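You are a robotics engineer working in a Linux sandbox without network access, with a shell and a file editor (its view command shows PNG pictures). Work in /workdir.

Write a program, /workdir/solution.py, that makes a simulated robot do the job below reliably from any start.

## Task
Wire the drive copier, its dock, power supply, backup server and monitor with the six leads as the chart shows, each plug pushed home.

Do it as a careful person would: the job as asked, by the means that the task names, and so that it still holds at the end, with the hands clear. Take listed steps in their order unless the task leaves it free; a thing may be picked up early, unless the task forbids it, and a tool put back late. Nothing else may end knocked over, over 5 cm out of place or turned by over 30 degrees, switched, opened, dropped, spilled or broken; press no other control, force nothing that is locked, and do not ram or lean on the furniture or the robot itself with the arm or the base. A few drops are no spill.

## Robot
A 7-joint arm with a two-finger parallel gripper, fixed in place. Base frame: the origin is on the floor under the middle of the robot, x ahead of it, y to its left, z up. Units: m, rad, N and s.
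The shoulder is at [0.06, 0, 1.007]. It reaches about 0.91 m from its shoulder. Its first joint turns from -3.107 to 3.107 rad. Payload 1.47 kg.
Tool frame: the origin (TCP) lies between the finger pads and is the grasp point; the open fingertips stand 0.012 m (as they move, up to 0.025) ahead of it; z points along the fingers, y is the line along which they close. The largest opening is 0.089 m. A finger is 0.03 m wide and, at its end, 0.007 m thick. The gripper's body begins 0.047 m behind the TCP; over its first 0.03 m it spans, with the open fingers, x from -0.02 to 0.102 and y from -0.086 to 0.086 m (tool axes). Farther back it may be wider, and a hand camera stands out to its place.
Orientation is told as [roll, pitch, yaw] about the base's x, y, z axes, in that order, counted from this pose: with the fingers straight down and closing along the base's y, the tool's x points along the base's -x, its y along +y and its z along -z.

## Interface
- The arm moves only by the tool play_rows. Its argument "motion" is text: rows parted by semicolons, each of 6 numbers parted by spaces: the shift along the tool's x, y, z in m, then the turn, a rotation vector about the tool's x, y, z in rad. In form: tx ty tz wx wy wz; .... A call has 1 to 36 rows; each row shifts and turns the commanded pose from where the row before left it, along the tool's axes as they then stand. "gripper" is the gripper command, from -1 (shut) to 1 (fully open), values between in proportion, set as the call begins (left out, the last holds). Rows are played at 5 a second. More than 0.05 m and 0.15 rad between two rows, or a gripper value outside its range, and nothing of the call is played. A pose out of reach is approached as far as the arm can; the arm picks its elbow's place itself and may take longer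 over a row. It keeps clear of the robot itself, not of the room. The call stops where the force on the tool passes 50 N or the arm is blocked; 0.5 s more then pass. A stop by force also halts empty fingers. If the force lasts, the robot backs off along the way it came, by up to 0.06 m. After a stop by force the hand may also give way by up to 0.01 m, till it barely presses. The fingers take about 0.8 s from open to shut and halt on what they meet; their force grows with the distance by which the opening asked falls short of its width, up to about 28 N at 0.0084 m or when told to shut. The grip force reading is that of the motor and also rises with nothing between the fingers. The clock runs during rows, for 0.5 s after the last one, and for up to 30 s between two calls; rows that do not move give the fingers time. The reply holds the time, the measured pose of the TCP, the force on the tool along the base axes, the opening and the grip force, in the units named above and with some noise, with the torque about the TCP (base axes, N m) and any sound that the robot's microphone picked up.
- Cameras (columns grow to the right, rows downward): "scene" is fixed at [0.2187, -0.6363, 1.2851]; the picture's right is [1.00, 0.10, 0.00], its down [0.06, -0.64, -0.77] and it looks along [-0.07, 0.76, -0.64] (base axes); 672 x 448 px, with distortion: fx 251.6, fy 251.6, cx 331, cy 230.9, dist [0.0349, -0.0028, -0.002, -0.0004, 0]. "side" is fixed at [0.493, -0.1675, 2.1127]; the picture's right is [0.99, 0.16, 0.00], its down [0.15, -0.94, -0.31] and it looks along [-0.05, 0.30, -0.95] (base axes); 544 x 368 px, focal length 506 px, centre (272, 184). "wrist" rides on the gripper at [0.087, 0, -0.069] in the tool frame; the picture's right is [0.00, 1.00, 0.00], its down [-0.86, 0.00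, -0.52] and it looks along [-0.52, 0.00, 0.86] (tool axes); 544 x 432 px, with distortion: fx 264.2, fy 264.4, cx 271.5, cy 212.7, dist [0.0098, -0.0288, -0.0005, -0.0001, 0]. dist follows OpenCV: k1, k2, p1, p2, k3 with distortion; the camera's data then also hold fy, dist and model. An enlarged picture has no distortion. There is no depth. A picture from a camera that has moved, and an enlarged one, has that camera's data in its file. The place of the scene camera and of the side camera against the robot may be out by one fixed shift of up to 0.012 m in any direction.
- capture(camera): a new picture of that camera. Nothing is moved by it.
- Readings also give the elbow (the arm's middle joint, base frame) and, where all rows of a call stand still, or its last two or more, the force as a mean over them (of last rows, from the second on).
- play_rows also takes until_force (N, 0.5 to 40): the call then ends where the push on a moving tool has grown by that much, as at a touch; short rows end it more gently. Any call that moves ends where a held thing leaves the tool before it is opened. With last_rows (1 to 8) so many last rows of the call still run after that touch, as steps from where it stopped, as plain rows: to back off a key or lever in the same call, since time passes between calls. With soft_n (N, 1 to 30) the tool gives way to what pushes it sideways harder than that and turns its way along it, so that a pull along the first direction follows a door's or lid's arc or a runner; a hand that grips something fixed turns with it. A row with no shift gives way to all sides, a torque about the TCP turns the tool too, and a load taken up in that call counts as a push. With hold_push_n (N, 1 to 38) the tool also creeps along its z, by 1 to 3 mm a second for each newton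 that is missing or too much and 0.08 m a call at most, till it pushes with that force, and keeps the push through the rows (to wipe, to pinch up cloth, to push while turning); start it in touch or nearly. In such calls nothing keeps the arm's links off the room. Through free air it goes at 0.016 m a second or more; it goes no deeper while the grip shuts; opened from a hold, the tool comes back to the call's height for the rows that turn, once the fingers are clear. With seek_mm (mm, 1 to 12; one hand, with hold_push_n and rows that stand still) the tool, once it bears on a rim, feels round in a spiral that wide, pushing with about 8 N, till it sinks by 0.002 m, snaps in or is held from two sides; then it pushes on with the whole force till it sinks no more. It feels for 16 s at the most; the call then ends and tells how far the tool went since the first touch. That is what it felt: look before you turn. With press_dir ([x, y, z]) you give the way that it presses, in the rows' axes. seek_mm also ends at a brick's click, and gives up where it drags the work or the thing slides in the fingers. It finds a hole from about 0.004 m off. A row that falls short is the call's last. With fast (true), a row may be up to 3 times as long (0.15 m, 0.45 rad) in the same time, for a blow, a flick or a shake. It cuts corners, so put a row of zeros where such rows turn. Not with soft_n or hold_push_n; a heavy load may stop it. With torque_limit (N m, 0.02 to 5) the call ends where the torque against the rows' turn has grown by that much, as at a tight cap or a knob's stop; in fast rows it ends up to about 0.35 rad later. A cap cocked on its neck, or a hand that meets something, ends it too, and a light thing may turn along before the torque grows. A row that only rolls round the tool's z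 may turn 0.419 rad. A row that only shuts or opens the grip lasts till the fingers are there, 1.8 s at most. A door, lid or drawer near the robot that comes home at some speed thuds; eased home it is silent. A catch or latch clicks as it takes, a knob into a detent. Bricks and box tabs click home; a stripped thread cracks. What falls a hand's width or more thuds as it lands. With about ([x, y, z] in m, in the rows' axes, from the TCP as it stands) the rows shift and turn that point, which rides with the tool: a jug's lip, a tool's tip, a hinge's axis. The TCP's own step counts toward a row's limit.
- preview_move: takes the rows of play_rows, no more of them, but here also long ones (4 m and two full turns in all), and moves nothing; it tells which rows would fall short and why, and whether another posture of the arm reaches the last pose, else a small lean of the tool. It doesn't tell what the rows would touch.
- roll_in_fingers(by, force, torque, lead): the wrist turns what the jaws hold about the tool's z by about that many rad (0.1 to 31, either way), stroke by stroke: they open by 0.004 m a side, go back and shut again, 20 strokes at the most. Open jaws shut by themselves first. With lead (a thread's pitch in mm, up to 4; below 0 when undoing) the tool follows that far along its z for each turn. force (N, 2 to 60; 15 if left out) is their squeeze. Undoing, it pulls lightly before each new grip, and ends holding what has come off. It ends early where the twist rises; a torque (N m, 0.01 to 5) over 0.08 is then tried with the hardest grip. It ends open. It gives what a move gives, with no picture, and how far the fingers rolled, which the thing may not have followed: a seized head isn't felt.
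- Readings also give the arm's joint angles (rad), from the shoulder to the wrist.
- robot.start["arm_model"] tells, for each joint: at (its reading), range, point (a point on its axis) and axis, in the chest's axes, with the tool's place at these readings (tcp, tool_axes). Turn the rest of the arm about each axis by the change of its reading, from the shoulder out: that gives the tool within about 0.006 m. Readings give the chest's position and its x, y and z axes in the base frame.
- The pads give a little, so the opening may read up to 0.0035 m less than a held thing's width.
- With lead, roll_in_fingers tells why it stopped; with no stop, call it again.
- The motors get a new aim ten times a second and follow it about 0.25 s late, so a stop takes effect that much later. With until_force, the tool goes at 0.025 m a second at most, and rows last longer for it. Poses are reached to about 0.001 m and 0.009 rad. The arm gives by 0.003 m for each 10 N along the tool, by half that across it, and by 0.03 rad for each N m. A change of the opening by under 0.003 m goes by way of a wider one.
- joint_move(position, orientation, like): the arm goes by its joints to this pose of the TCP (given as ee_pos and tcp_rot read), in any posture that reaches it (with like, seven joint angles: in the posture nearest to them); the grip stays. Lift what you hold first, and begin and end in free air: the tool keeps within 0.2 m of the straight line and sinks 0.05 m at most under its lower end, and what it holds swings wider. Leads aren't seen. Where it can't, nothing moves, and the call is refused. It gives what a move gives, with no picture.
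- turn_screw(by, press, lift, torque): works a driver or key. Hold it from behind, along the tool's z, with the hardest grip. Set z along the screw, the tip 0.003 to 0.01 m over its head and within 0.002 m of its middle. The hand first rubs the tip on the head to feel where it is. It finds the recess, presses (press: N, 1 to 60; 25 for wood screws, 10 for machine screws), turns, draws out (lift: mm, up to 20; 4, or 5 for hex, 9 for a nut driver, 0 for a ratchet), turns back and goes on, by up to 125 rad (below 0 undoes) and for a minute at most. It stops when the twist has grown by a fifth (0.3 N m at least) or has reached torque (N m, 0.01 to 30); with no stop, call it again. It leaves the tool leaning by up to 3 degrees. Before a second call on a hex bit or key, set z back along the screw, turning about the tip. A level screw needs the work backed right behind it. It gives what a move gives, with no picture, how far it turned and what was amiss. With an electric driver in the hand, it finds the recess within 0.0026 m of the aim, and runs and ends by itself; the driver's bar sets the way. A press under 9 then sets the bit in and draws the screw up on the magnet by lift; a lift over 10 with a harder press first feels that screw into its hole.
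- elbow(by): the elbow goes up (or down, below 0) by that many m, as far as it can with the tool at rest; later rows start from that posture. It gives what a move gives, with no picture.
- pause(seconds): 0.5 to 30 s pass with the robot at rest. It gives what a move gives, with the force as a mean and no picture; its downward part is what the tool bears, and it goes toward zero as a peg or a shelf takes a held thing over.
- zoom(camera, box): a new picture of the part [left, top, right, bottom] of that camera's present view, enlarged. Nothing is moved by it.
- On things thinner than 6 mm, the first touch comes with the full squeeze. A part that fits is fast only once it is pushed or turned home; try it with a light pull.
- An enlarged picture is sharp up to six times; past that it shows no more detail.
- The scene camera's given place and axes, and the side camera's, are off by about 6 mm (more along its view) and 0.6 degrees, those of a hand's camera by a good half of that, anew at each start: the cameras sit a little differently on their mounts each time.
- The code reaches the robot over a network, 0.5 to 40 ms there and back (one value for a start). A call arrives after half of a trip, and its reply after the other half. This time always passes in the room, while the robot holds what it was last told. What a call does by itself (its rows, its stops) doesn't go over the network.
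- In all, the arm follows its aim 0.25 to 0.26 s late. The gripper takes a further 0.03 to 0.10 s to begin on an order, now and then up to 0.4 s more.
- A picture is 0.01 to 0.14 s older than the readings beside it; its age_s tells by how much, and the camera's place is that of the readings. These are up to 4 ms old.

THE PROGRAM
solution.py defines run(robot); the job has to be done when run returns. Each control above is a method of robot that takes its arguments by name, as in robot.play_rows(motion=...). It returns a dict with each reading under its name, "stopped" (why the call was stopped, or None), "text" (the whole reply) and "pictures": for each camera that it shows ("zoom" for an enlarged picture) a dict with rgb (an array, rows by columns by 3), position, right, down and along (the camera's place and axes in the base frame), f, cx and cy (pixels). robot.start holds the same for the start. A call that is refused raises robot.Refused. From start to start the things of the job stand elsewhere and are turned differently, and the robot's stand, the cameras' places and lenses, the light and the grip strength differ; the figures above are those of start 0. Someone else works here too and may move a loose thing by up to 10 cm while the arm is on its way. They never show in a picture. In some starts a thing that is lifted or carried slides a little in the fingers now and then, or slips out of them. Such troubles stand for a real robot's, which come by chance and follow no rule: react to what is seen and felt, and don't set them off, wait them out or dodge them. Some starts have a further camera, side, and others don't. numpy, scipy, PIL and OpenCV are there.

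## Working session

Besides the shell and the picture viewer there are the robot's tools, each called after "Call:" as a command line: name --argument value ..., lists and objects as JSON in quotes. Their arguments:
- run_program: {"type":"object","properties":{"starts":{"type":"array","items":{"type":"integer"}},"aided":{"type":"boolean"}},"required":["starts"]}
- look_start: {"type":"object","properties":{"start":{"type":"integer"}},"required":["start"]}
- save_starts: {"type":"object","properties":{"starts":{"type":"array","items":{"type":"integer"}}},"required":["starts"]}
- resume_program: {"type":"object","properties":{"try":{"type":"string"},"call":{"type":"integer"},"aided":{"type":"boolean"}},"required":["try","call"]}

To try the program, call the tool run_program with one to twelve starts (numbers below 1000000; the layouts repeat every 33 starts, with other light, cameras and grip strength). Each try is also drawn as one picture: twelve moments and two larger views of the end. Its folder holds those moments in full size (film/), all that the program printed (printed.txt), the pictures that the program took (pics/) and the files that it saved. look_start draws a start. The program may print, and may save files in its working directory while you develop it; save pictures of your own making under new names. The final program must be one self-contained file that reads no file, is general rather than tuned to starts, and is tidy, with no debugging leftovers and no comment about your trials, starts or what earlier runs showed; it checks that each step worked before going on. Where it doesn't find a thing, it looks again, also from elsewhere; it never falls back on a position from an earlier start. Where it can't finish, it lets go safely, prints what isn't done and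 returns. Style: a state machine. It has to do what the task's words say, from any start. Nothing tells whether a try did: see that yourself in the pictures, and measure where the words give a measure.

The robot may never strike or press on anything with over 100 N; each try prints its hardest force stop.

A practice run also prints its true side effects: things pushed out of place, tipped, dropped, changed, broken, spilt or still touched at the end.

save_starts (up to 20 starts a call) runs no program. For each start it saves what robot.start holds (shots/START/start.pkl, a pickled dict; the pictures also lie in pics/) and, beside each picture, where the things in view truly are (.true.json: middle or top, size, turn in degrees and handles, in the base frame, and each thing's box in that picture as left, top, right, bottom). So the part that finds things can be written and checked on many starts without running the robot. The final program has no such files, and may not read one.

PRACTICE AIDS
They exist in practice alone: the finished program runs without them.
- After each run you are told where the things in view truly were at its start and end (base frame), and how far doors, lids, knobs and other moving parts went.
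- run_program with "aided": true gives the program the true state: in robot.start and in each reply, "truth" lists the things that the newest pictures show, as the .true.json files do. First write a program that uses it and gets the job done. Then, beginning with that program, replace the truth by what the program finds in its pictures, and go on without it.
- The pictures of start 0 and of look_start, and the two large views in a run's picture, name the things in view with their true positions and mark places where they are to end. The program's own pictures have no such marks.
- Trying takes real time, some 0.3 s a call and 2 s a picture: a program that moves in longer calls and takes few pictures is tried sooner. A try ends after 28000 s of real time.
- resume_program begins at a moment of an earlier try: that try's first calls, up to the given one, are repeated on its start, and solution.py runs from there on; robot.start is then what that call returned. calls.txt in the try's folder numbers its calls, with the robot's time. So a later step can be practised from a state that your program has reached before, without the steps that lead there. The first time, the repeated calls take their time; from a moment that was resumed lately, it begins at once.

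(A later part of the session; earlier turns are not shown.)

```bash
cd /workdir && cat src/g_job.py
```

```text
# ---------------------------------------------------------------- the job

# Other things being equal, the leads go in this order, so that finished loops seldom cover loose leads.
ORDER = ("red", "white", "purple", "black", "yellow", "green")
PORTS = {port: colour for colour, ports in CHART.items() for port in ports}
LOOP_DEPTH = 0.195

# How much higher than its socket each further push of a plug comes in.
PUSHES = (0.0, 0.0, -0.0035, 0.0035)
MOST_TRIES, MOST_CHECKS = 20, 7

# The widest gap at which a plug counts as home, the one at which it gets another push, and the gaps and skews to look for.
HOME, SNUG = 0.0025, 0.0014
LOOSENINGS = ((0.0, 0), (0.005, 0), (0.01, 0), (0.002, 12), (0.002, -12), (0.004, 25), (0.004, -25))


class Job:
    """The state machine. Each state is a method that gives the next state, or None at the end."""

    def __init__(self, robot):
        self.hand = Hand(robot)
        self.devices, self.row = None, None
        self.seated, self.seats, self.proud, self.sheets, self.loose = set(), {}, {}, [], {}
        self.tries, self.pulls, self.snags, self.tips, self.reseats = (Counter() for _ in range(5))
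        self.failed, self.rests = ({colour: [] for colour in CHART} for _ in range(2))
        self.searches, self.checks, self.pushes, self.way = 0, 0, 0, []
        self.port, self.plug, self.room, self.plan, self.held = (None,) * 5

    # What is known of the bench

    def socket(self, port):
        return self.devices[port[0]].socket(port[1])

    def plug_at_home(self, port):
        return Plug(PORTS[port], self.socket(port) - HALF_BODY * self.row.inward, level_axes(self.row.yaw))

    def free_ports(self, colour):
        return [port for port in CHART[colour] if port not in self.seated]

    def room_around(self, plug):
        return Room(self.row, [self.row.to_row(self.socket(port))[0] for port in self.seated],
                    [other for plugs in self.loose.values() for other in plugs if other is not plug])

    def planner(self, sheets):
        colour = self.plug.colour
        return Planner(self.hand.chain, self.room, sheets, self.plug, self.socket(self.port), self.failed[colour], self.rests[colour])

    def plan_to_draw_in(self, colour, depth):
        """Plans to draw a lead in from the bench's edge, if it comes that near to it; tells whether there is a plan."""
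        ends = [end for end in (sheet.outermost(colour) for sheet in self.sheets) if end]
        gaps = [self.row.to_row(end.middle - 0.018 * end.axes[:, 0])[1] - BENCH_EDGE for end in ends]
        if min(gaps, default=np.inf) < depth:
            self.plug, self.port = ends[np.argmin(gaps)], min(self.free_ports(colour), key=self.tries.__getitem__)
            self.room = self.room_around(self.plug)
            self.plan = self.planner(self.sheets).by_cable(overhang=0.11 * (min(gaps) < 0.01))
        return self.plan is not None

    def sway(self):
        """The way to tip a plug that lies on its side: at first the way it leans, and after two tries the other."""
        return (-1) ** (self.tips[self.plug.colour] // 2 + int(self.plug.roll < -deg(6)))

    def close_view(self, plug, distance, yaws, tilts):
        """A list of one enlarged view of a plug, or of none if the hand can't get there."""
        hand = self.hand
        if hand.perch(plug.middle, distance, yaws, deg(tilts), lambda *pose: self.room.clearance(*pose, hand.width) > 0.02):
            return [hand.look(plug.surroundings(0.05))]
        return []

    def measure(self, plug, views):
        """The plug as the views show it. Unless it plainly lies flat, it is also looked at from the side."""
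        flat = plug.rolled() if plug.on_side else copy(plug)
        if flat.refine(views, LYING) >= 0.88:
            return flat
        views = views + self.close_view(plug, 0.24, plug.yaw + deg([90, -90, 60, -60, 120, -120]), (45, 36, 53))
        propped = flat.in_any_attitude(views, self.row.foot)
        return propped if propped.fit > flat.refine(views, LYING) + 0.04 else flat

    def is_seated(self, plug, view):
        """Whether what seems to lie on the bench is a plug in its socket."""
        seen = [view.on_plane(view.project(self.plug_at_home(port).middle), plug.middle, UP)[0]
                for port in CHART[plug.colour] if port in self.seated]
        return any(np.linalg.norm(point - plug.middle) < 0.018 for point in seen)

    def loose_plugs(self, sheets, colour):
        return distinct([plug for sheet in sheets for plug in sheet.plugs(colour) if not self.is_seated(plug, sheet.view)])

    def scan(self, places, reach, distance, tilts):
        """Looks over the bench from above these places along the row, and notes the loose plugs."""
        hand, row, self.sheets = self.hand, self.row, []
        for place in sorted(places, key=lambda place: abs(place - row.to_row(hand.position)[0])):
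            target = row.from_row(np.array([place, -0.145, 0]))
            if hand.perch(target, distance, row.yaw + deg([0, 15, -15]), deg(tilts)):
                for side in (-1, 1):
                    box = np.array(list(product((place, place + side * reach), (-0.32, 0.02), [0])))
                    self.sheets.append(Sheet(hand.look(row.from_row(box)), row))
        self.loose = {colour: self.loose_plugs(self.sheets, colour)[:len(self.free_ports(colour))]
                      for colour in CHART if self.free_ports(colour)}

    def next_plug(self, colour):
        """The lead's plug that goes next, with its socket, such that its loop won't cross itself."""
        plugs, ports = self.loose[colour], self.free_ports(colour)
        if len(plugs) == 1:
            return plugs[0], min(ports, key=lambda port: np.linalg.norm(self.socket(port) - plugs[0].middle) + self.tries[port] // 7)
        left = plugs[0].axes[:, 1] + plugs[1].axes[:, 1]
        pairs = zip(sorted(plugs, key=lambda plug: -plug.middle @ left), ports)
        return min(pairs, key=lambda pair: self.tries[pair[1]] // 5 - pair[0].middle @ self.row.inward)

    def urgency(self, colour):
        """Lower for a lead that is begun, that lies free, and whose loop won't come down on other plugs."""
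        setbacks = len(self.failed[colour])
        if len(self.free_ports(colour)) == 1:
            return 3 * setbacks - 12
        left, right = (self.row.to_row(self.socket(port))[0] for port in CHART[colour])
        angles = np.linspace(0, np.pi, 60)
        loop = self.row.from_row(np.c_[(left + right + (right - left) * np.cos(angles)) / 2, -LOOP_DEPTH * np.sin(angles), 0 * angles])
        others = [plug for other in other_leads(colour) for plug in self.loose.get(other, [])]
        gaps = [min(np.linalg.norm(loop - plug.middle + back * plug.axes[:, 0], axis=1).min() for back in (0, 0.035)) for plug in others]
        return (1.2 * ORDER.index(colour) + 2 * np.sum(np.exp(-(np.array(gaps) / 0.035) ** 2)) + 1.5 * setbacks
                + 2 * sum(entanglement(self.sheets, plug) for plug in self.loose[colour]))

    # What is in the hand

    def holds(self, plug):
        """Whether the fingers stand as they do on this plug. A square one may be held across its corners."""
        widest = plug.width * np.sqrt(2) if plug.width == plug.height else plug.width
        slack = 0.0009 if 0 < abs(plug.width - plug.height) < 0.003 else 0.0014
        return plug.width - slack < self.hand.width < widest + slack

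    def plug_in_hand(self):
        return self.held.at(self.hand.position + self.hand.axes @ self.held.middle, self.hand.axes @ self.held.axes)

    def measure_in_hand(self):
        """The held plug in the tool's axes, as the hand's camera sees it."""
        hand, plug = self.hand, self.plug_in_hand()
        view = hand.look(plug.surroundings(0.03))
        plug.width += (hand.width - plug.width) * (1 - 2 * plug.rounding / plug.width) * (hand.width > plug.width + 0.001) - 0.0003
        guesses = [plug.at(plug.middle + slide * plug.axes[:, 0], plug.axes) for slide in (0, -0.006, 0.006)]
        seen = between_pads(max(guesses, key=lambda guess: guess.refine([view], SLIDING)), hand.position, hand.axes)
        seen.width = self.held.width
        return seen

    def goes(self, poses):
        """Carries the plug through the poses; stops where the lead tugs or the plug is lost."""
        hand = self.hand
        for position, axes in poses:
            self.way.append((hand.position, hand.axes))
            if not hand.move(position, axes, step=0.02, until_force=min(4 + 2 * self.snags[self.port], 12)) or hand.width < 0.006:
                return False
        return True

    def let_go(self):
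        hand = self.hand
        hand.open(max(hand.width + 0.008, self.plan.grasp.opening))
        if abs(hand.axes[2, 1]) > 0.3:
            hand.move(hand.position - 0.035 * hand.axes[:, 2], step=0.005, still=0)
        hand.move(hand.position + 0.07 * UP, step=0.015, still=0)

    def withdraw(self):
        """Lets go of a plug in its socket and draws back."""
        hand = self.hand
        hand.open(max(hand.width, self.plug.width) + 0.008)
        hand.move(hand.position + 0.06 * UP - 0.04 * self.row.inward, step=0.015, still=0)

    def pose_before_socket(self, gap):
        axes = self.plan.socket_axes
        tip = self.socket(self.port) - gap * self.row.inward + PUSHES[self.pushes] * UP
        return pose_holding(self.held, tip - (HALF_BODY + self.plug.tip) * axes[:, 0], axes)

    def press(self, rows, force, **options):
        """Presses the held plug toward the devices; tells whether it snapped in."""
        self.hand.heard("snap")
        self.hand.play(rows, hold_push_n=force, press_dir=(self.hand.axes.T @ self.row.inward).tolist(), **options)
        return self.hand.heard("snap")

    def rock_home(self):
        """Presses a plug that is part of the way in, and rocks it about its nose."""
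        swings = [np.r_[0, 0, 0, deg(1.5) * self.held.axes[:, axis] * way]
                  for axis in (1, 2) for way in (1, 1, -1, -1, -1, -1, 1, 1)]
        nose = self.held.middle + HALF_BODY * self.held.axes[:, 0]
        return self.press([STILL] * 5, 28) or self.press([STILL] * 3 + swings + [STILL] * 2, 28, about=nose.tolist())

    # The states

    def find_row(self):
        self.searches += 1
        copier = find_copier(self.hand)
        self.devices = None if copier is None else map_fronts(self.hand, copier)
        if self.devices is None:
            return self.find_row if self.searches < 3 else self.finish
        self.row = self.devices["copier"]
        return self.survey

    def survey(self):
        if self.hand.heard("pop") or len(self.seated) == len(PORTS):
            return self.verify
        self.scan((-0.27, 0.24), 0.28, 0.42, (15, 5, 25, 35, 45))
        return self.choose

    def choose(self):
        """Fetches a plug that hangs over the edge; else goes on with one that was just laid down, or with the most urgent lead."""
        place, self.plan = self.plan and self.plan.place, None
        leads = [colour for colour in self.loose if min(self.tries[port] for port in self.free_ports(colour)) < MOST_TRIES]
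        if not leads:
            return self.verify
        for colour in leads:
            if sum(plug.fit > 0.65 for plug in self.loose[colour]) < len(self.free_ports(colour)) and self.plan_to_draw_in(colour, 0.01):
                self.tries[self.port] += 1
                return self.grasp
        laid_down = [plug for plug in self.loose[place.colour] if np.linalg.norm(plug.middle - place.middle) < 0.08] if place else []
        colour = min(leads, key=self.urgency)
        if laid_down and self.tries[self.port] < MOST_TRIES:
            self.plug = min(laid_down, key=lambda plug: np.linalg.norm(plug.middle - place.middle))
        elif self.loose[colour]:
            self.plug, self.port = self.next_plug(colour)
        else:
            self.plug, self.port = None, min(self.free_ports(colour), key=self.tries.__getitem__)
        self.tries[self.port] += 1
        return self.inspect if self.plug else self.search

    def search(self):
        """Looks more closely for a missing plug; failing that, plans to stir its lead."""
        colour, tries = PORTS[self.port], self.tries[self.port]
        self.scan(np.array([-0.37, -0.03, 0.31]) + 0.04 * (tries % 3 - 1), 0.21, 0.38, np.roll((15, 30, 5, 45), tries // 2))
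        if self.loose[colour]:
            self.plug = self.loose[colour][0]
            return self.inspect
        if self.plan_to_draw_in(colour, -BENCH_EDGE):
            return self.grasp
        self.failed[colour].append(self.socket(self.port))
        return self.choose

    def inspect(self):
        """Measures the chosen plug from above and from aslant, and plans how to take it."""
        plug, failed = self.plug, self.failed[self.plug.colour]
        self.room = self.room_around(plug)
        yaws = [plug.yaw, self.row.yaw, yaw_of(plug.middle - self.hand.chain.shoulder)]
        views = self.close_view(plug, 0.21, yaws, (12, 22, 0)) + self.close_view(plug, 0.26, yaws, (45, 53, 36))
        sheets = [Sheet(view, self.row) for view in views]
        found = [other for other in self.loose_plugs(sheets, plug.colour) if np.linalg.norm(other.middle - plug.middle) < 0.02]
        measured = self.measure((found + [plug])[0], views) if views else None
        if measured and measured.fit > (0.4 if found else 0.7):
            self.plug = measured
            planner, sway = self.planner(sheets[:1] + self.sheets), self.sway()
            limit = 4.3 + 2.5 * self.pulls[plug.colour] - 0.7 * len(failed) - 3 * self.snags[self.port]
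            self.plan = planner.by_body(limit, sway) or planner.by_cable() or planner.by_body(np.inf, sway) or planner.by_body(12, -sway)
        elif any(np.linalg.norm(point - plug.middle) < 0.01 for point in failed):
            self.plan = self.planner(sheets[:1] + self.sheets).by_cable()
        if self.plan is None:
            failed.append(plug.middle)
        return self.grasp if self.plan else self.survey

    def grasp(self):
        hand, grasp, by_cable = self.hand, self.plan.grasp, self.plan.pull is not None
        self.way = []
        hand.open(grasp.opening)
        if not hand.swing(np.r_[grasp.position[:2], FREE_HEIGHT], grasp.axes, [self.plan.joints]):
            return self.give_up
        if hand.move(grasp.position + 0.025 * UP, grasp.axes, step=0.02, still=2):
            hand.move(grasp.position - 0.002 * by_cable * UP, grasp.axes, step=0.003, until_force=3)
        if hand.position[2] - grasp.position[2] > (0.002 if by_cable else 0.005):
            return self.give_up
        if hand.reply["stopped"] and not by_cable:
            hand.move(hand.position + 0.001 * UP)
        hand.play([STILL] * 5, gripper=-1)
        if by_cable:
            return self.pull_cable if 0.0012 < hand.width < 0.0075 else self.give_up
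        other_face = not self.holds(self.plug) and self.holds(self.plug.rolled())
        self.plug = self.plug.rolled() if other_face else self.plug
        self.held = between_pads(self.plug, hand.position, hand.axes, grasp.style.along)
        if not 0.008 < hand.width < self.plug.width + 0.0045:
            return self.give_up
        return self.rethink if other_face or self.plan.place is None and not self.holds(self.plug) else self.carry

    def rethink(self):
        """Plans to lay down a plug that can't go in as it is held."""
        self.plug = self.plug_in_hand()
        planner, grasp = self.planner(self.sheets), self.plan.grasp.as_it_is(self.hand, self.held)
        plan = planner.to_rest(grasp, self.sway()) or planner.to_rest(grasp, -self.sway())
        if plan is None:
            return self.put_back
        self.failed[self.plug.colour].append(self.plan.grasp.position)
        self.plan, self.way = plan, []
        return self.carry

    def give_up(self):
        self.failed[self.plug.colour].append(self.plan.grasp.position)
        self.let_go()
        self.plan = None
        return self.survey

    def pull_cable(self):
        """Draws a plug into the open by its cable."""
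        hand, start = self.hand, self.hand.position
        hand.move(start + DRAG_HEIGHT * UP, step=0.005, until_force=4)
        hand.move(start + DRAG_HEIGHT * UP + self.plan.pull, step=0.005, until_force=4)
        hand.move(np.r_[hand.position[:2], start[2] + 0.002], step=0.003, until_force=3)
        self.pulls[self.plug.colour] += 1
        self.let_go()
        return self.survey

    def carry(self):
        hand, place = self.hand, self.plan.place
        goal = (self.socket(self.port), self.plan.socket_axes) if place is None else (place.middle, level_axes(place.yaw))
        if not self.goes(way_aloft(self.room, self.held, hand.position, hand.axes, *goal)):
            self.snags[self.port] += hand.width > 0.006
            return self.put_back
        self.pushes = 0
        return self.align if place is None else self.lay_down

    def lay_down(self):
        hand, place = self.hand, self.plan.place
        self.goes(way_down(self.held, place))
        hand.move(*pose_holding(self.held, place.middle + 0.0005 * UP, place.axes), step=0.003, until_force=3)
        self.tips[place.colour] += place.on_side
        self.rests[place.colour].append(place.middle)
        self.let_go()
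        return self.survey

    def put_back(self):
        """Takes a plug that can't go on back the way it came, and sets it down."""
        hand = self.hand
        for position, axes in reversed(self.way[1:4]):
            if hand.width < 0.006 or not hand.move(position, axes, step=0.02, until_force=6):
                break
        if hand.width > 0.006:
            drop = self.plug_in_hand().middle[2] - self.plug.height / 2 - self.row.foot[2]
            hand.move(hand.position - drop * UP, step=0.004, until_force=3)
        return self.give_up

    def align(self):
        """Brings the plug before its socket and makes up for any slide in the fingers."""
        if not self.goes([self.pose_before_socket(0.022)]):
            return self.put_back
        self.hand.settle()
        held, seen = self.held, self.measure_in_hand()
        slide, _, rise = held.axes.T @ (seen.middle + HALF_BODY * (seen.axes[:, 0] - held.axes[:, 0]) - held.middle)
        if seen.fit > 0.55:
            moved = abs(rise) > 0.0035 or np.linalg.norm(turn_vector(seen.axes @ held.axes.T)) > deg(10)
            self.held = seen if moved or self.pushes == 1 else held.at(held.middle + slide * held.axes[:, 0], held.axes)
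        return self.push if self.goes([self.pose_before_socket(0.003)]) else self.put_back

    def push(self):
        hand = self.hand
        if self.press([STILL] * 3, 20, seek_mm=5 if self.pushes == 0 else 6):
            return self.release
        if self.gap(self.port, self.plug_in_hand()) < self.plug.tip - 0.004 and self.rock_home():
            return self.release
        hand.move(hand.position - 0.02 * self.row.inward, step=0.004)
        self.pushes += 1
        if hand.width < 0.006:
            return self.give_up
        return self.align if self.pushes < len(PUSHES) and self.holds(self.plug) else self.rethink

    def release(self):
        colour = self.plug.colour
        self.seated.add(self.port)
        self.seats[self.port] = self.plan.socket_axes, self.held
        self.failed[colour], self.rests[colour] = [], []
        self.pulls[colour] = self.tips[colour] = self.snags[self.port] = 0
        self.withdraw()
        return self.survey

    def gap(self, port, plug):
        """How far a plug's nose stands from the front of its device."""
        return (self.socket(port) - plug.middle - HALF_BODY * plug.axes[:, 0]) @ self.row.inward

    def plugs_at(self, device):
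        """The plugs that are seen in a device's sockets, by their ports."""
        hand, room, plugs = self.hand, self.room_around(None), {}
        ports = [(device.name, label) for label in device.sockets if (device.name, label) in self.seats]
        for tilts, swings in (((15, 25, 35, 45), (0, 20, -20)), ((45, 35, 53), (30, -30, 0))):
            unseen = [port for port in ports if port not in plugs]
            if unseen and hand.perch(device.foot + SOCKET_HEIGHT * UP - 0.02 * device.inward, 0.27, device.yaw + deg(swings),
                                     deg(tilts), lambda *pose: room.clearance(*pose, hand.width) > 0.02):
                for port in unseen:
                    home = self.plug_at_home(port)
                    view = hand.look(home.surroundings(0.032))
                    poses = [(gap, level_axes(device.yaw + deg(skew))) for gap, skew in LOOSENINGS]
                    guesses = [home.at(self.socket(port) - (HALF_BODY + gap) * axes[:, 0], axes) for gap, axes in poses]
                    plug = max(guesses, key=lambda guess: guess.refine([view], SEATED))
                    if plug.fit > 0.45:
                        plugs[port] = plug
        return plugs

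    def verify(self):
        """Looks at every plug that was put in, to see that it still is home."""
        self.checks += 1
        devices = sorted(self.devices.values(), key=lambda device: device.place)
        plugs = {port: plug for device in devices for port, plug in self.plugs_at(device).items()}
        self.seated, self.plan = {port for port, plug in plugs.items() if self.gap(port, plug) < HOME}, None
        self.proud = {port: plug for port, plug in plugs.items() if self.gap(port, plug) > (HOME if self.reseats[port] else SNUG)}
        if self.checks >= MOST_CHECKS:
            return self.finish
        if self.proud:
            return self.reseat
        pending = [port for port in PORTS if port not in self.seated and self.tries[port] < MOST_TRIES]
        return self.survey if pending else self.finish

    def reseat(self):
        """Takes hold of a plug that stands out of its socket or askew in it, sets it straight and pushes it home again."""
        hand = self.hand
        self.port, self.plug = self.proud.popitem()
        self.reseats[self.port] += 1
        (axes, held), gap, skew = self.seats[self.port], self.gap(self.port, self.plug), wrap(self.plug.yaw - self.row.yaw)
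        hold = self.plug.middle - (0.002 + 0.018 * abs(skew)) * self.plug.axes[:, 0] - 0.004 * UP
        position, tool = pose_holding(held, hold, turn(skew * UP) @ axes)
        hand.open(self.plug.width + 0.012)
        if hand.swing(position + 0.06 * UP - 0.02 * self.row.inward, tool):
            hand.move(position, tool, step=0.004, until_force=3)
            if np.linalg.norm(hand.position - position) < 0.005:
                hand.play([STILL] * 5, gripper=-1)
            if abs(hand.width - self.plug.width) < 0.004:
                self.held = between_pads(self.plug, hand.position, hand.axes)
                middle = self.socket(self.port) - (HALF_BODY + gap) * self.row.inward
                hand.move(*pose_holding(self.held, middle, level_axes(self.row.yaw)), step=0.002, until_force=15)
                if not self.press([STILL] * 8, 20) and gap > HOME:
                    self.rock_home()
            self.withdraw()
        return self.reseat if self.proud else self.verify

    def finish(self):
        self.hand.rise(FREE_HEIGHT + 0.05)
        for (device, label), colour in PORTS.items():
            if (device, label) not in self.seated:
                print(f"Not done: the {colour} lead is not in the {device}'s {label} socket.")
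        return None


def run(robot):
    state = Job(robot).find_row
    while state is not None:
        state = state()
```

```bash
cd /workdir && cat src/c_plugs.py src/d_hand.py src/e_survey.py
```

```text
# ---------------------------------------------------------------- the leads and their plugs

# The chart: each lead's two sockets, the left one first.
CHART = {
    "red": (("dock", "OLD"), ("copier", "SOURCE")),
    "green": (("dock", "NEW"), ("copier", "TARGET")),
    "white": (("dock", "POWER"), ("supply", "DOCK")),
    "black": (("supply", "COPIER"), ("copier", "POWER")),
    "yellow": (("copier", "NETWORK"), ("server", "NETWORK")),
    "purple": (("copier", "SCREEN"), ("monitor", "SCREEN")),
}
HUES = {"red": (2, 22), "yellow": (60, 30), "green": (138, 42), "purple": (272, 30)}

# Each kind of plug: its body's width, height and rounding, and the length of its metal tip.
PLUGS = {"usb": (0.017, 0.011, 0.0015, 0.009), "barrel": (0.012, 0.012, 0.0036, 0.010),
         "network": (0.015, 0.013, 0.0015, 0.013), "video": (0.021, 0.011, 0.0015, 0.009)}
HALF_BODY, CABLE = 0.014, 0.004
BENCH_EDGE, BENCH_ENDS = -0.29, (-0.595, 0.565)
PITCH = 0.001

# How far a plug may be from where it is expected, in its own axes: shifts, then turns.
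SKETCHED = np.array([0.004, 0.004, 0.0005, 0.02, 0.02, 0.20])
LYING = np.array([0.004, 0.004, 0.002, 0.06, 0.10, 0.15])
PROPPED = np.array([0.004, 0.004, 0.004, 0.25, 0.20, 0.15])
SLIDING = np.array([0.004, 0.0007, 0.004, 0.01, 0.12, 0.015])
SEATED = np.array([0.003, 0.001, 0.0005, 0.03, 0.08, 0.12])


def other_leads(colour):
    return [other for other in CHART if other != colour]


def ramp(values, low, high):
    return np.clip((values - low) / (high - low), 0, 1)


def tint(rgb, colour):
    """How saturated the pixels are in a lead's hue."""
    hue, saturation, value = cv2.split(cv2.cvtColor(rgb.astype(np.float32), cv2.COLOR_RGB2HSV))
    middle, spread = HUES[colour]
    return saturation * value / (value + 15) * ramp(np.abs((hue - middle + 180) % 360 - 180), spread, 0.6 * spread)


class Plug:
    """A plug's body: its middle and its axes (toward the tip, to the left, up)."""

    def __init__(self, colour, middle, axes):
        self.colour, self.middle, self.axes, self.fit = colour, middle, axes, 0.0
        device, label = CHART[colour][0]
        self.width, self.height, self.rounding, self.tip = PLUGS[DEVICES[device][3][label][0]]

    @property
    def on_side(self):
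        return self.height > self.width

    @property
    def yaw(self):
        return yaw_of(self.axes[:, 0])

    @property
    def pitch(self):
        return np.arcsin(self.axes[2, 0])

    @property
    def roll(self):
        return np.arctan2(self.axes[2, 1], self.axes[2, 2])

    def at(self, middle, axes):
        """The same plug at another pose."""
        moved = copy(self)
        moved.middle, moved.axes = middle, axes
        return moved

    def rolled(self):
        """The same plug with its width and height exchanged."""
        other = copy(self)
        other.width, other.height = self.height, self.width
        return other

    def upright(self):
        """The same pose, told by the face that is nearest to the top."""
        quarters = round(self.roll / (np.pi / 2))
        return (self.rolled() if quarters % 2 else self).at(self.middle, self.axes @ turn([-quarters * np.pi / 2, 0, 0]))

    def resting_height(self, axes):
        """How high the middle is when the plug touches the bench at this attitude."""
        return -min((self.hull() @ axes[2]).min(), (HALF_BODY + self.tip) * axes[2, 0] - 0.002)

    def hull(self):
        """Points on the rounded body, in its own axes."""
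        signs = np.array(list(product((-1, 0, 1), repeat=3)), float)
        corners = signs[signs.all(1)] * ([HALF_BODY, self.width / 2, self.height / 2] - np.full(3, self.rounding))
        bulges = [self.rounding * s / np.linalg.norm(s) for s in signs if s.any()]
        return (corners[:, None] + bulges).reshape(-1, 3)

    def surroundings(self, reach):
        return self.middle + reach * np.array([[1, 1, 0], [1, -1, 0], [-1, 1, 0], [-1, -1, 0]])

    def outline(self, view):
        """Points along the body's outline in a view (in its own axes), with the outward directions in the picture."""
        hull = self.hull()
        pixels = view.project(self.middle + hull @ self.axes.T).astype(np.float32)
        order = cv2.convexHull(pixels, returnPoints=False)[:, 0]
        order = np.r_[order, order[0]]
        steps = np.diff(pixels[order], axis=0)
        lengths = np.maximum(np.linalg.norm(steps, axis=1), 1e-6)
        run = np.r_[0, np.cumsum(lengths)]
        marks = (np.arange(80) + 0.5) / 80 * run[-1]
        points = np.array([np.interp(marks, run, values) for values in hull[order].T]).T
        edges = np.searchsorted(run, marks) - 1
        return points, (steps[:, ::-1] * [1, -1] / lengths[:, None])[edges]

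    def contrast(self, view):
        """A picture that is higher on this plug than around it."""
        if self.colour in HUES:
            return 2 * tint(view.rgb, self.colour)
        if self.colour == "white":
            return np.log(view.rgb.min(2).astype(np.float32) + 10)
        return -0.7 * np.log(view.rgb.max(2).astype(np.float32) + 10)

    def edges(self, view, image, reach):
        """The outline's points that have an edge within reach: point, outward direction, the edge's pixel."""
        size = view.pixel_size(self.middle)
        points, normals = self.outline(view)
        pixels = view.project(self.middle + points @ self.axes.T)
        parts = np.linspace(-1, 1, 61)
        probes = pixels[:, None] + parts[:, None] * (reach / size + 1) * normals[:, None]
        inner, outer = (cv2.remap(image, (probes + side * max(0.0003 / size, 1.0) * normals[:, None]).astype(np.float32),
                                  None, cv2.INTER_LINEAR, borderMode=cv2.BORDER_REPLICATE) for side in (-1, 1))
        best = np.arange(len(points)), ((inner - outer) * (1 - 0.3 * np.abs(parts))).argmax(1)
        sharp = ((inner - outer)[best] > 0.08) & view.shows(pixels, 2)
        return points[sharp], normals[sharp], probes[best][sharp]

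    def refine(self, views, slack):
        """Fits the body's outline to the views. slack is how far it may shift and turn, in its own axes.

        Sets and gives the share of the outline that lies on an edge.
        """
        middle, axes, x = self.middle, self.axes, np.zeros(7)
        sizes = [view.pixel_size(middle) for view in views]
        images = [cv2.GaussianBlur(self.contrast(view), (0, 0), max(0.0002 / size, 0.6)) for view, size in zip(views, sizes)]

        def misses(x):
            self.middle, self.axes = middle + axes @ (x[:3] * slack[:3]), axes @ turn(x[3:6] * slack[3:])
            return np.concatenate([(((view.project(self.middle + points @ self.axes.T) - pixels) * normals).sum(1) + x[6]) * size
                                   for view, size, (points, normals, pixels) in zip(views, sizes, edges)])

        for reach in (0.004, 0.003, 0.002, 0.001, 0.001):
            edges = [self.edges(view, image, reach) for view, image in zip(views, images)]
            noise = 0.2 * (reach + max(sizes))
            slopes = np.array([misses(x + 0.01 * unit) - misses(x) for unit in np.eye(7)]).T / 0.01
            for _ in range(4):
                errors = misses(x)
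                weighted = slopes.T * 0.3 / (noise ** 2 + errors ** 2)
                x = x - np.linalg.solve(weighted @ slopes + np.eye(7), weighted @ errors + x)
            errors = misses(x)
        self.fit = np.sum(np.abs(errors) < 0.0004 + 0.3 * max(sizes)) / (80 * len(views))
        return self.fit

    def in_any_attitude(self, views, bench):
        """The plug as it fits the views best if its cable may have propped it up or rolled it over."""
        guesses, rolls = [], (0, 30, -30) if self.width == self.height else (0, 30, -30, 60, -60, 90)
        for pitch, roll, lift in product((0, -18, -36, 15), rolls, (0.0, 0.008)):
            axes = level_axes(self.yaw, deg(pitch), deg(roll))
            middle = views[0].on_plane(views[0].project(self.middle), bench + (self.resting_height(axes) + lift) * UP, UP)[0]
            guesses.append(self.at(middle, axes))
            guesses[-1].refine(views, PROPPED)
        return max((guess.upright() for guess in guesses), key=lambda plug: plug.fit - 0.04 * (abs(plug.pitch) + abs(plug.roll)))


@cache
def plug_templates(width):
    """A lying plug from above at each bearing: positive on the body and the cable, negative beside them."""
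    across, down = np.meshgrid(*[np.arange(-36, 37) * PITCH] * 2)
    templates = []
    for angle in np.arange(36) * np.pi / 18:
        x = across * np.cos(angle) - down * np.sin(angle)
        y = np.abs(across * np.sin(angle) + down * np.cos(angle)) - width / 2
        parts = ((0.75, (np.abs(x) < 0.013) & (y < -0.001)),
                 (0.25, (x < -0.014) & (x > -0.032) & (y < 0.002 - width / 2)),
                 (-0.4, (np.abs(x) < 0.014) & (y > 0.003) & (y < 0.007)),
                 (-0.3, (x > 0.019) & (x < 0.034) & (y < 0)),
                 (-0.3, (x < -0.019) & (x > -0.028) & (y > 0.005 - width / 2) & (y < 0.011 - width / 2)))
        templates.append(sum(weight * part / part.sum() for weight, part in parts).astype(np.float32))
    return templates


def local_mean(rgb, counted, size, otherwise=128):
    """The mean colour of the counted pixels around each pixel."""
    weight = counted[..., None] * np.ones(3, np.float32)
    return (cv2.blur(rgb * weight, (size, size)) + 0.001 * (otherwise + 0.5)) / (cv2.blur(weight, (size, size)) + 0.001)


class Sheet:
    """The bench in front of the row as a view shows it, drawn from straight above, with a mask for each lead."""

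    def __init__(self, view, row):
        self.view, self.row = view, row
        corners = row.to_row(view.on_plane(view.size * [[0, 0], [0, 1], [1, 0], [1, 1]], row.foot, UP))
        left, right = np.clip([corners[:, 0].min(), corners[:, 0].max()], *BENCH_ENDS)
        near, far = np.clip([corners[:, 1].min(), corners[:, 1].max()], BENCH_EDGE - 0.03, 0.0)
        places, depths = np.meshgrid(np.arange(left, right + 0.002, PITCH), np.arange(far, near - 0.002, -PITCH))
        self.corner = np.array([left, far])
        rgb, self.shown = view.sample(row.from_row(np.stack([places, depths, np.full_like(places, 0.006)], -1)))
        bench = self.shown & (depths > BENCH_EDGE + 0.004) & (depths < -0.006)
        for place, _, _, _ in DEVICES.values():
            bench &= (np.abs(places - place) > 0.016) | (depths < -0.028)
        ground = cv2.medianBlur(np.where(bench[..., None], rgb, local_mean(rgb, bench, 91)).astype(np.uint8), 61)
        bare = bench & (np.abs(rgb / np.maximum(ground, 1) - 1.02).max(2) < 0.14)
        relative = rgb / local_mean(rgb, bare, 41, ground)
        self.masks = {colour: ramp(tint(150 * relative, colour), 0.12, 0.26) * self.shown for colour in HUES}
        plain = (bench | self.shown & (depths < BENCH_EDGE + 0.005)) * (1 - np.max(list(self.masks.values()), axis=0))
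        self.masks["white"] = ramp(relative.min(2), 1.07, 1.18) * plain
        self.masks["black"] = cv2.morphologyEx(ramp(relative.max(2), 0.68, 0.48) * plain, cv2.MORPH_OPEN, np.ones((3, 3)))
        self.on_bench = depths > BENCH_EDGE + 0.004

    def read(self, points, colours):
        """How surely one of these leads lies under each point, and which of the points the sheet shows."""
        cells = np.round((self.row.to_row(points)[..., :2] - self.corner) * [1, -1] / PITCH).astype(int)
        inside = np.clip(cells, 0, np.array(self.shown.shape[::-1]) - 1)
        index = inside[..., 1], inside[..., 0]
        return np.max([self.masks[colour][index] for colour in colours], axis=0), self.shown[index] & (cells == inside).all(-1)

    def outermost(self, colour):
        """The place at which a lead comes nearest to the bench's edge, as a plug that points outward; or None."""
        count, labels, sizes, _ = cv2.connectedComponentsWithStats((self.masks[colour] * self.on_bench > 0.7).astype(np.uint8))
        down, across = np.nonzero(np.isin(labels, [label for label in range(1, count) if sizes[label, cv2.CC_STAT_AREA] > 120]))
        if len(down) == 0:
            return None
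        point = self.row.from_row(np.r_[self.corner + PITCH * np.array([across[-1], -down[-1]]), 0.006])
        ends = [Plug(colour, point + 0.018 * heading(yaw), level_axes(yaw)) for yaw in self.row.yaw + deg([180, 130, 230, 90, 270])]
        return max(ends, key=lambda end: len(trace([self], end)))

    def match(self, plug, mask, x, y):
        """A plug of this shape, fitted to the picture around a spot of its lead's padded mask; or None."""
        scores = np.array([cv2.matchTemplate(mask[y - 48:y + 49, x - 48:x + 49], template, cv2.TM_CCORR)
                           for template in plug_templates(plug.width)])
        bearing, down, across = np.unravel_index(scores.argmax(), scores.shape)
        if scores.max() < 0.5:
            return None
        middle = self.row.from_row(np.r_[self.corner + PITCH * np.array([x + across - 60, 60 - y - down]), 0.006])
        middle = self.view.on_plane(self.view.project(middle), self.row.foot + (plug.height / 2 + 0.0005) * UP, UP)[0]
        plug = plug.at(middle, level_axes(self.row.yaw - np.pi / 2 + bearing * np.pi / 18))
        plug.fit = scores.max() * plug.refine([self.view], SKETCHED)
        return plug

    def plugs(self, colour):
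        """The plugs of a lead that seem to lie here, flat or on a side."""
        found, mask = [], np.pad(self.masks[colour].astype(np.float32), 48)
        mask = (mask + 3 * cv2.morphologyEx(mask, cv2.MORPH_CLOSE, np.ones((7, 7)))) / 4
        flat = Plug(colour, self.row.foot, np.eye(3))
        shapes = [flat, flat.rolled()] if flat.width - flat.height > 0.003 else [flat]
        solid = cv2.blur(mask, (9, 9))
        solid = cv2.GaussianBlur(solid, (0, 0), 4) * (solid > 0.7) * np.pad(self.on_bench, 48)
        for _ in range(10):
            _, fill, _, (x, y) = cv2.minMaxLoc(solid)
            if fill == 0:
                break
            cv2.circle(solid, (x, y), 13, 0, -1)
            for shape in shapes:
                plug = self.match(shape, mask, x, y)
                if plug is not None:
                    found.append(plug)
                    if plug.fit > 0.75:
                        break
        return found


def distinct(plugs):
    """The plugs that fit well, the best first, without repeats."""
    kept = []
    for plug in sorted(plugs, key=lambda plug: -plug.fit):
        if plug.fit > 0.4 and all(np.linalg.norm(plug.middle - other.middle) > 0.012 + 0.01 * (plug.fit < 0.6) for other in kept):
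            kept.append(plug)
    return kept


def cover(sheets, points, colours):
    """How surely one of these leads lies under each point, by the first of the sheets that shows it."""
    values = np.zeros(points.shape[:-1])
    for sheet in reversed(sheets):
        read, shown = sheet.read(points, colours)
        values[shown] = read[shown]
    return values


def trace(sheets, plug, length=0.4):
    """Points 5 mm apart along the cable behind a plug, as far as the sheets show it."""
    points, yaw, gap = [plug.middle - 0.018 * plug.axes[:, 0]], plug.yaw + np.pi, 0
    swings = deg(np.arange(-40, 41, 5))
    feeler = np.array(list(product((0.004, 0.007, 0.010, 0.013), (-0.0015, 0, 0.0015), [0])))
    while len(points) < length / 0.005 and gap < 8:
        probes = points[-1] + np.array([feeler @ level_axes(yaw + swing).T for swing in swings])
        own, others = (cover(sheets, probes, colours).mean(1) for colours in ([plug.colour], other_leads(plug.colour)))
        best = np.argmax(own + 0.15 * others - 0.2 * np.abs(swings))
        yaw, gap = yaw + swings[best], gap + 1 if own[best] < 0.35 else 0
        points.append(points[-1] + 0.005 * heading(yaw))
    points = np.array(points[:len(points) - gap])
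    points[:, 2] = sheets[0].row.foot[2] + CABLE / 2
    return points


def entanglement(sheets, plug):
    """From 0 to 1: how surely a cable lies over a plug or just behind it, where the fingers would trap it."""
    tail = trace(sheets, plug, 0.045)
    knots = np.r_[[plug.middle + 0.012 * plug.axes[:, 0]], tail]
    run = np.r_[0, np.cumsum(np.linalg.norm(np.diff(knots, axis=0), axis=1))]
    spine = np.array([np.interp(np.arange(0, run[-1], 0.001), run, values) for values in knots.T]).T
    flanks = [spine + side * (plug.width / 2 + 0.004) * plug.axes[:, 1] for side in (-1, 1)]
    bare = 1 - cover(sheets, spine, [plug.colour])
    over = [min(np.convolve(cover(sheets, spine, [colour]) * bare, np.ones(3) / 3).max(),
                max(cover(sheets, flank, [colour]).max() for flank in flanks)) for colour in other_leads(plug.colour)]
    sides = [plug.middle + np.arange(-0.014, 0.024, 0.001)[:, None] * plug.axes[:, 0]
             + side * (plug.width / 2 + 0.005) * plug.axes[:, 1] for side in (-1, 1)]
    across = [min(cover(sheets, side, [colour]).max() for side in sides) * (0.8 if colour == plug.colour else 0.3) for colour in CHART]
    return float(max(ramp(np.array(over), 0.3, 0.7).max(), *across))


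# ---------------------------------------------------------------- the arm

STILL = np.zeros(6)
WIDEST = 0.089
FREE_HEIGHT = USUAL_BENCH + 0.18


class Hand:
    """The arm, its gripper and its camera, with the readings of the last call."""

    def __init__(self, robot):
        self.robot, self.chain, self.sounds = robot, Chain(robot.start), ""
        self.note(robot.start)
        self.camera = View(robot.start["pictures"]["wrist"])
        self.camera_shift = self.axes.T @ (self.camera.origin - self.position)
        self.camera_axes = self.axes.T @ self.camera.axes
        self.mount = np.zeros(6)

    def note(self, reply):
        self.reply, self.width, self.joints = reply, reply["width"], np.array(reply["joint angles"])
        self.position, self.axes = np.array(reply["ee_pos"]), axes_of_reading(reply["tcp_rot"])
        self.sounds += "".join(line for line in reply.get("text", "").splitlines() if line.startswith("heard"))
        return reply

    def heard(self, sound):
        """Whether this sound was heard since the last time that was asked."""
        before, self.sounds = self.sounds, self.sounds.replace(sound, "")
        return before != self.sounds

    def is_at(self, position, axes, slack=0.003):
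        return np.linalg.norm(position - self.position) < slack and np.linalg.norm(turn_vector(axes.T @ self.axes)) < 0.04

    def play(self, rows, **options):
        for first in range(0, len(rows), 36):
            motion = "; ".join(" ".join(f"{value:.6f}" for value in row) for row in rows[first:first + 36])
            if self.note(self.robot.play_rows(motion=motion, **options))["stopped"]:
                break
        return self.reply

    def move(self, position, axes=None, step=0.04, still=1, **options):
        """Goes along a straight line, mending a miss once, and tells whether it got there."""
        axes = self.axes if axes is None else axes
        for _ in range(2):
            shift, twist = position - self.position, turn_vector(self.axes.T @ axes)
            count = int(max(np.linalg.norm(shift) / step, np.linalg.norm(twist) / 0.14)) + 1
            rows = [np.r_[(self.axes @ turn(twist * i / count)).T @ shift, twist] / count for i in range(count)]
            if self.play(rows + [STILL] * still, **options)["stopped"] or self.is_at(position, axes):
                break
        return self.is_at(position, axes, 0.005)

    def joint_move(self, joints):
        position, axes = self.chain.forward(joints)[:2]
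        try:
            self.note(self.robot.joint_move(position=position.tolist(), orientation=reading_of_axes(axes).tolist(),
                                            like=joints.tolist()))
        except self.robot.Refused:
            return False
        return self.is_at(position, axes, 0.01)

    def rise(self, height):
        if self.position[2] < height - 0.01:
            self.move(np.r_[self.position[:2], height], still=0)

    def swing_to(self, joints):
        """Goes into a posture from above, and tells whether it got there. A wide swing goes higher if it can."""
        position, axes = self.chain.forward(joints)[:2]
        for height in FREE_HEIGHT + np.array([0.06, 0.0] if np.abs(joints - self.joints).max() > 2 else [0.0]):
            over = self.chain.follow(joints, [(np.r_[position[:2], max(height, position[2])], axes)])
            if over is not None:
                self.rise(height)
                return self.joint_move(over) and (position[2] > height - 0.002 or self.move(position, axes, still=0))
        return False

    def swing(self, position, axes, postures=None):
        """Goes through free air to a pose, in a roomy posture; tells whether it got there."""
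        postures = list(self.chain.postures(position, axes)) if postures is None else postures
        postures = sorted(postures, key=lambda q: np.sum((q - self.joints) ** 2) + 2 * np.sum(q[[2, 4]] ** 2))
        if any(self.swing_to(joints) for joints in postures[:4]):
            return True
        between = (self.position + position) / 2 - self.chain.shoulder
        rest = np.array([yaw_of(between), -0.2, 0.0, 2.1, 0.0, 1.2, 0.0])
        return bool(postures) and self.swing_to(rest) and self.swing_to(postures[0])

    def open(self, width):
        self.play([STILL] * 2, gripper=2 * width / WIDEST - 1)

    def settle(self):
        self.note(self.robot.pause(seconds=0.5))

    def pose_for_camera(self, origin, axes):
        return origin - axes @ self.camera_shift, axes

    def perch(self, target, distance, yaws, tilts, has_room=lambda position, axes: True):
        """Puts the camera where it has the target in the clear part of its picture; tells whether it could."""
        for tilt, yaw in product(tilts, yaws):
            axes = hand_axes(yaw, tilt)
            pose = self.pose_for_camera(target - distance * axes @ self.camera_axes @ [0.0, -0.3, 1.0], axes)
            if has_room(*pose) and self.swing(*pose):
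                self.settle()
                return True
        return False

    def look(self, points=None):
        """A view from the hand: the whole picture, or enlarged around the points."""
        if points is None:
            return View(self.robot.capture(camera="wrist")["pictures"]["wrist"], self.mount)
        self.camera.given_origin = self.position + self.axes @ self.camera_shift
        self.camera.given_axes = self.axes @ self.camera_axes
        self.camera.set_mount(self.mount)
        pixels = self.camera.project(points)
        low = np.clip(pixels.min(0), 0, self.camera.size - 60)
        box = np.r_[low, np.clip(pixels.max(0), low + 60, self.camera.size)].astype(int).tolist()
        return View(self.robot.zoom(camera="wrist", box=box)["pictures"]["zoom"], self.mount)


# ---------------------------------------------------------------- finding the bench

def find_copier(hand):
    """Looks down from ever new bearings till the copier's whole outline is in view; None if it never is."""
    shoulder = hand.chain.shoulder
    spot = spot_copier([View(picture) for picture in hand.robot.start["pictures"].values()], shoulder)
    sweep = [shoulder + 0.55 * heading(yaw) for yaw in deg([0, 50, -50, 100, -100])]
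    for target in ([] if spot is None else [spot]) + sweep:
        for _ in range(3):
            yaw = yaw_of(target - shoulder)
            if not hand.perch(np.r_[target[:2], USUAL_BENCH], 0.39, [yaw], deg([33, 20, 45])):
                break
            view = hand.look()
            target = spot_copier([view], shoulder)
            if target is None:
                break
            copier = fit_copier(view, target, yaw)
            if copier is not None:
                return copier
    return None


def view_front(hand, device, side, steep):
    """Adds a close view of a device's front, from its left (side 1) or its right (side -1)."""
    target = device.foot + 0.04 * UP
    bearing = device.yaw + np.clip(wrap(yaw_of(target - hand.chain.shoulder) - device.yaw), -0.3, 0.3)
    for tilt, elevation, aside in deg([(54, 42, 22), (46, 46, 22), (38, 54, 22), (34, 56, 32), (38, 54, 5)])[2 * steep:]:
        yaw = bearing - side * aside
        origin = target + 0.235 * (np.sin(elevation) * UP - np.cos(elevation) * heading(yaw))
        if hand.swing(*hand.pose_for_camera(origin, hand_axes(yaw, tilt))):
            hand.settle()
            device.views.append(hand.look([target + across * (device.width / 2 + 0.025) * device.right + rise * UP
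                                           for across in (-1, 1) for rise in (-0.05, 0.05)]))
            return


def map_fronts(hand, copier):
    """All devices with their sockets measured, or None. It also calibrates the hand's camera."""
    devices = []
    for index, name in enumerate(("copier", "supply", "dock", "server", "monitor")):
        device = Device(name, copier.foot + DEVICES[name][0] * copier.right, copier.yaw) if devices else copier
        for side, steep in ((1, index % 2), (-1, 1 - index % 2), (1, 1 - index % 2), (-1, index % 2)):
            view_front(hand, device, side, steep)
            if len(device.views) >= 2 and search_front(device, 0.025, 0.0 if devices else deg(9)) > 0.4:
                break
        else:
            return None
        devices.append(device)
        adjust(devices[:1], hand.mount, 0.004)
    for reach in (0.005, 0.003, 0.002):
        hand.mount, misses = adjust(devices, hand.mount, reach)
    return {device.name: device for device in devices} if max(misses.values()) < 0.0015 else None
```

```bash
cd /workdir && cat src/x_dev.py src/x_job.py; cat sub.py; cat t_follow2.py; ls
```

```text
import pickle as _pk, time as _tm, traceback as _tb
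np.set_printoptions(suppress=True,linewidth=220,precision=4)
_LOG=[]
def out(*a):
    with open('dev.txt','a') as f: print(*a,file=f)
class Spy:
    def __init__(s,r): s.r=r; s.start=r.start; s.Refused=r.Refused; s.n=0; s.truth=None; s.last=r.start
    def __getattr__(s,name):
        f=getattr(s.r,name)
        def g(**k):
            import sys
            fr=sys._getframe(1); names=[]
            while fr and len(names)<4 and fr.f_code.co_name not in('run','run0'):
                if fr.f_code.co_name not in('play','<listcomp>','<genexpr>'): names.append(fr.f_code.co_name)
                fr=fr.f_back
            try: r=f(**k)
            except s.Refused as e:
                out('   REFUSED',name,'<'.join(names),str(e)[:300]); raise
            s.n+=1
            if 'truth' in r: s.truth=r['truth']
            if name not in('zoom','capture','preview_move'): s.last=r
            extra=[l[:170] for l in r['text'].split('\n') if l.split(':')[0] not in ('time','ee_pos','tcp_rot','force','ft_torque','width','grip_force','joint angles','elbow','chest position','chest axes','mean force','stops so far') and 'joints allow' not in l and 'changed by as much' not in l and name not in('zoom','capture')]
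            if name in('zoom','capture'):
                _LOG.append((s.n,names,dict(list(r['pictures'].values())[0]),s.last['ee_pos'],s.last['tcp_rot'],s.last['width']))
                out('   #%d'%s.n,name,'<'.join(names),'pic',len(_LOG)-1)
            elif name!='pause':
                out('   #%d'%s.n,name,'<'.join(names),'t',r['time'],'p',r['ee_pos'],'F',r['force'],'w',r['width'],'q',np.round(r['joint angles'],1),'STOP' if r['stopped'] else '',extra or '')
            return r
        return g
def save(**k): _pk.dump(dict(log=_LOG,**k),open('log.pkl','wb'))
def _f(a,k=1e3,d=1): return '('+' '.join('%.*f'%(d,v*k) for v in np.ravel(a))+')'
def _pl(job,p):
    return '%s %s yaw %.0f pitch %.0f roll %.0f fit %.2f'%(p.colour,_f(job.row.to_row(p.middle)),np.degrees(wrap(p.yaw-job.row.yaw)),np.degrees(np.arcsin(p.axes[2,0])),np.degrees(np.arcsin(p.axes[2,1])),p.fit)+' side'*p.on_side
_mih=Job.measure_in_hand
def _m(self):
    r=_mih(self); h=self.held
    out('  = inhand vs held: d',_f(h.axes.T@(r.middle-h.middle)),'pitch %.1f'%-np.degrees(turn_vector(h.axes.T@r.axes)[1]),'fit %.2f'%r.fit,'w %.1f'%(1e3*self.hand.width)); return r
Job.measure_in_hand=_m
_ga=Job.plugs_at
def _g(self,d):
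    r=_ga(self,d); out('  = gaps',d.name,' | '.join('%s %.1f y%.0f f%.2f'%(k[1],self.gap(k,p)*1e3,np.degrees(wrap(p.yaw-self.row.yaw)),p.fit) for k,p in r.items())); return r
Job.plugs_at=_g
_rh=Job.rock_home
def _r(self):
    p=self.plug_in_hand(); g=(self.plug_at_home(self.port).middle-p.middle)@self.row.inward; r=_rh(self); out('  = rock from %.1f'%(g*1e3),r); self.story+='k'; return r
Job.rock_home=_r
_bb=Planner.by_body
def _b(self,limit,sway):
    t=_tm.time(); r=_bb(self,limit,sway); e=entanglement(self.sheets,self.plug)
    if e>0.1 or r is None: out('  = by_body limit %.1f tangle %.2f'%(limit,e),r is not None,'%.0fs'%(_tm.time()-t))
    return r
Planner.by_body=_b
def _truth(job,robot):
    T=getattr(robot,'truth',None)
    if not T: return ''
    T=[t for t in T if t['name']==job.plug.colour+' plug']
    if not T: return ''
    t=min(T,key=lambda t:np.linalg.norm(np.array(t['centre'])-job.plug.middle))
    return ' TRUE %s tilt %s'%(_f(job.row.to_row(np.array(t['centre']))),t.get('tilt'))
def _plan(job):
    pl=job.plan; g=pl.grasp; s=g.style
    out('  = plan tilt %.0f skew %.0f roll %.0f flip %d along %.0f open %.0f cost %.1f'%(*np.degrees([s.tilt,s.skew,s.roll]),s.flipped,1e3*s.along,1e3*g.opening,g.cost),
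        'pull at %s by %s'%(_f(job.row.to_row(g.plug.middle)[:2],1e3,0),_f(job.row.to_row(job.row.foot+pl.pull)[:2],1e3,0)) if pl.pull is not None else 'direct' if pl.place is None else 'via '+_pl(job,pl.place))
RES=None
def _resume(robot):
    R=RES[min(RES,key=lambda t:abs(t-robot.start['time']))]
    st=dict(robot.start); st['pictures']=robot.capture(camera='wrist')['pictures']; st['arm_model']=R['model']; st['chest position']=R['chest']; robot.start=st
    job=Job(robot); job.hand.mount=np.array(R['mount']); c=Device('copier',R['foot'],R['yaw'])
    job.devices={n:Device(n,*R['devs'][n]) if R['devs'] else Device(n,c.foot+DEVICES[n][0]*c.right,c.yaw) for n in DEVICES}; job.row=job.devices['copier']
    if R.get('map'):
        job.hand.mount=np.zeros(6); job.devices=map_fronts(job.hand,c); job.row=job.devices['copier']
    job.seated=set(R['seated'])
    for port in job.seated:
        p=job.plug_at_home(port); p=p.at(p.middle-0.15*c.inward-0.028*UP,p.axes); job.plug,job.port=p,port; job.room=Room(job.row,[],[])
        for s in PLUG_STYLES:
            g=Grasp(p,s,c.foot[2]); pl=s.direct and job.planner([]).to_socket(g)
            if pl: job.seats[port]=(pl.socket_axes,g.held); break
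    job.plan=None
    if R['only']:
        for port in PORTS:
            if PORTS[port][0]!=R['only']: job.tries[port]=99
    return job,R
def run(robot):
    robot=Spy(robot); marks=[]; t0=_tm.time(); k=-1; R={}
    if RES: job,R=_resume(robot); state=job.survey
    else: job=Job(robot); state=job.find_row
    job.story=''
    try:
        while state is not None:
            if R.get('only') and (k>=R['most'] and state.__name__=='grasp' or '+' in job.story and R['one']): break
            name=state.__name__; out('STATE',name,'#%d'%robot.n,'pic',len(_LOG),'real %.0f'%(_tm.time()-t0)); marks.append((name,len(_LOG),robot.n))
            state=state(); nxt=state and state.__name__; k+=name=='survey'
            if name=='survey' and nxt=='choose' or name=='search': out('  = loose',' | '.join('%s%s%.0f/%.2f'%(p.colour[0].upper() if p.on_side else p.colour[0],_f(job.row.to_row(p.middle)[:2],1e3,0),np.degrees(wrap(p.yaw-job.row.yaw)),p.fit) for ps in job.loose.values() for p in ps))
            if name=='choose' and nxt=='inspect': out('  = chose',_pl(job,job.plug),job.port)
            if name=='choose' and nxt!='verify': job.story+=' %s%s'%(k,PORTS[job.port][0])
            if name in('search','choose') and nxt=='grasp': _plan(job)
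            if name=='inspect':
                if nxt=='grasp': out('  = plug',_pl(job,job.plug),_truth(job,robot)); _plan(job)
                else: job.story+='?'; out('  = no plug or no plan',_pl(job,job.plug))
            if name=='rethink' and nxt=='carry': _plan(job)
            if name=='grasp' and nxt in('give_up','rethink'): out('  = grasp failed w %.1f dz %.1f'%(1e3*job.hand.width,1e3*(job.hand.position[2]-job.plan.grasp.position[2])))
            if name=='reseat': out('  = reseat',job.port,_pl(job,job.plug))
            if name=='push':
                p=job.plug_in_hand(); out('  = nose',_f(job.row.to_row(p.middle+HALF_BODY*p.axes[:,0])-job.row.to_row(job.socket(job.port))),'->',nxt)
            job.story+={'lay_down':'T' if job.plug and job.plug.on_side else 'L','release':'+','give_up':'x','put_back':'B','push':'p','pull_cable':'C','search':'S','verify':' V','reseat':'R','rethink':'~','find_row':'F'}.get(name,'')
    except Exception:
        out(_tb.format_exc()); job.story+=' CRASH'
    out('STORY',len(job.seated),job.story); print(len(job.seated),re.sub(r' \d+\wp\+','.',job.story))
    for l in _LOG: l[2]['rgb']=cv2.imencode('.jpg',l[2]['rgb'],[1,95])[1]
    save(foot=job.row and job.row.foot,yaw=job.row and job.row.yaw,mount=job.hand.mount,marks=marks,devs=job.devices and {n:(d.foot.tolist(),float(d.yaw)) for n,d in job.devices.items()})
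import re
def sub(path, old, new):
    t=open(path).read()
    assert t.count(old)==1, (path, old[:70], t.count(old))
    open(path,'w').write(t.replace(old,new))
def between(path, a, b, new):
    t=open(path).read(); i=t.index(a); j=t.index(b,i)
    open(path,'w').write(t[:i]+new+t[j:])
P,G,C,H,A='src/f_plan.py','src/g_job.py','src/c_plugs.py','src/d_hand.py','src/a_core.py'
from p import *
import re
np.set_printoptions(precision=1,suppress=True)
err=[]
for run in sorted(glob.glob('runs/'+sys.argv[1])):
    n=int(run.split('start')[1]); ch=Chain(pickle.load(open('shots/%d/start.pkl'%(n%33),'rb')))
    t=open(run+'/dev.txt').read()
    for k,part in enumerate(t.split('STATE survey')[1:]):
        Q=[(np.array([float(x) for x in re.search(r' q \[(.*?)\]',l)[1].split()]),'out of reach' in l) for l in part.split('\n') if re.search('goes<carry',l)][:3]
        if len(Q)==3:
            poses=[ch.forward(x)[:2] for x,_ in Q[1:]]; q=ch.follow(Q[0][0],poses)
            e=np.inf if q is None else np.abs(q-Q[-1][0]).max(); err.append(e)
            if Q[-1][1] or e>1.0: print(n,k,'SHORT'*Q[-1][1],Q[0][0],Q[-1][0],q, None if q is None else ((ch.forward(q)[2][3]-ch.shoulder)*100).round())
print(np.histogram(err,[0,0.2,0.4,0.7,1,2,99,np.inf])[0])
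final.py
geo.py
kin.py
layouts.pkl
layouts.py
m.py
mk.sh
mkres.py
montage.py
p.py
picks.py
pics
pstat.py
pstat2.py
pushes.py
q.py
rows.pkl
runs
s.py
shots
solution.py
src
src_v1
src_v2
src_v3
src_v4
start0
sub.py
t_bench.py
t_case.py
t_find.py
t_follow.py
t_follow2.py
t_map.py
t_mask.py
t_o.py
t_plan.py
t_pose.py
t_ref.py
t_seat.py
v
x_base.py
```

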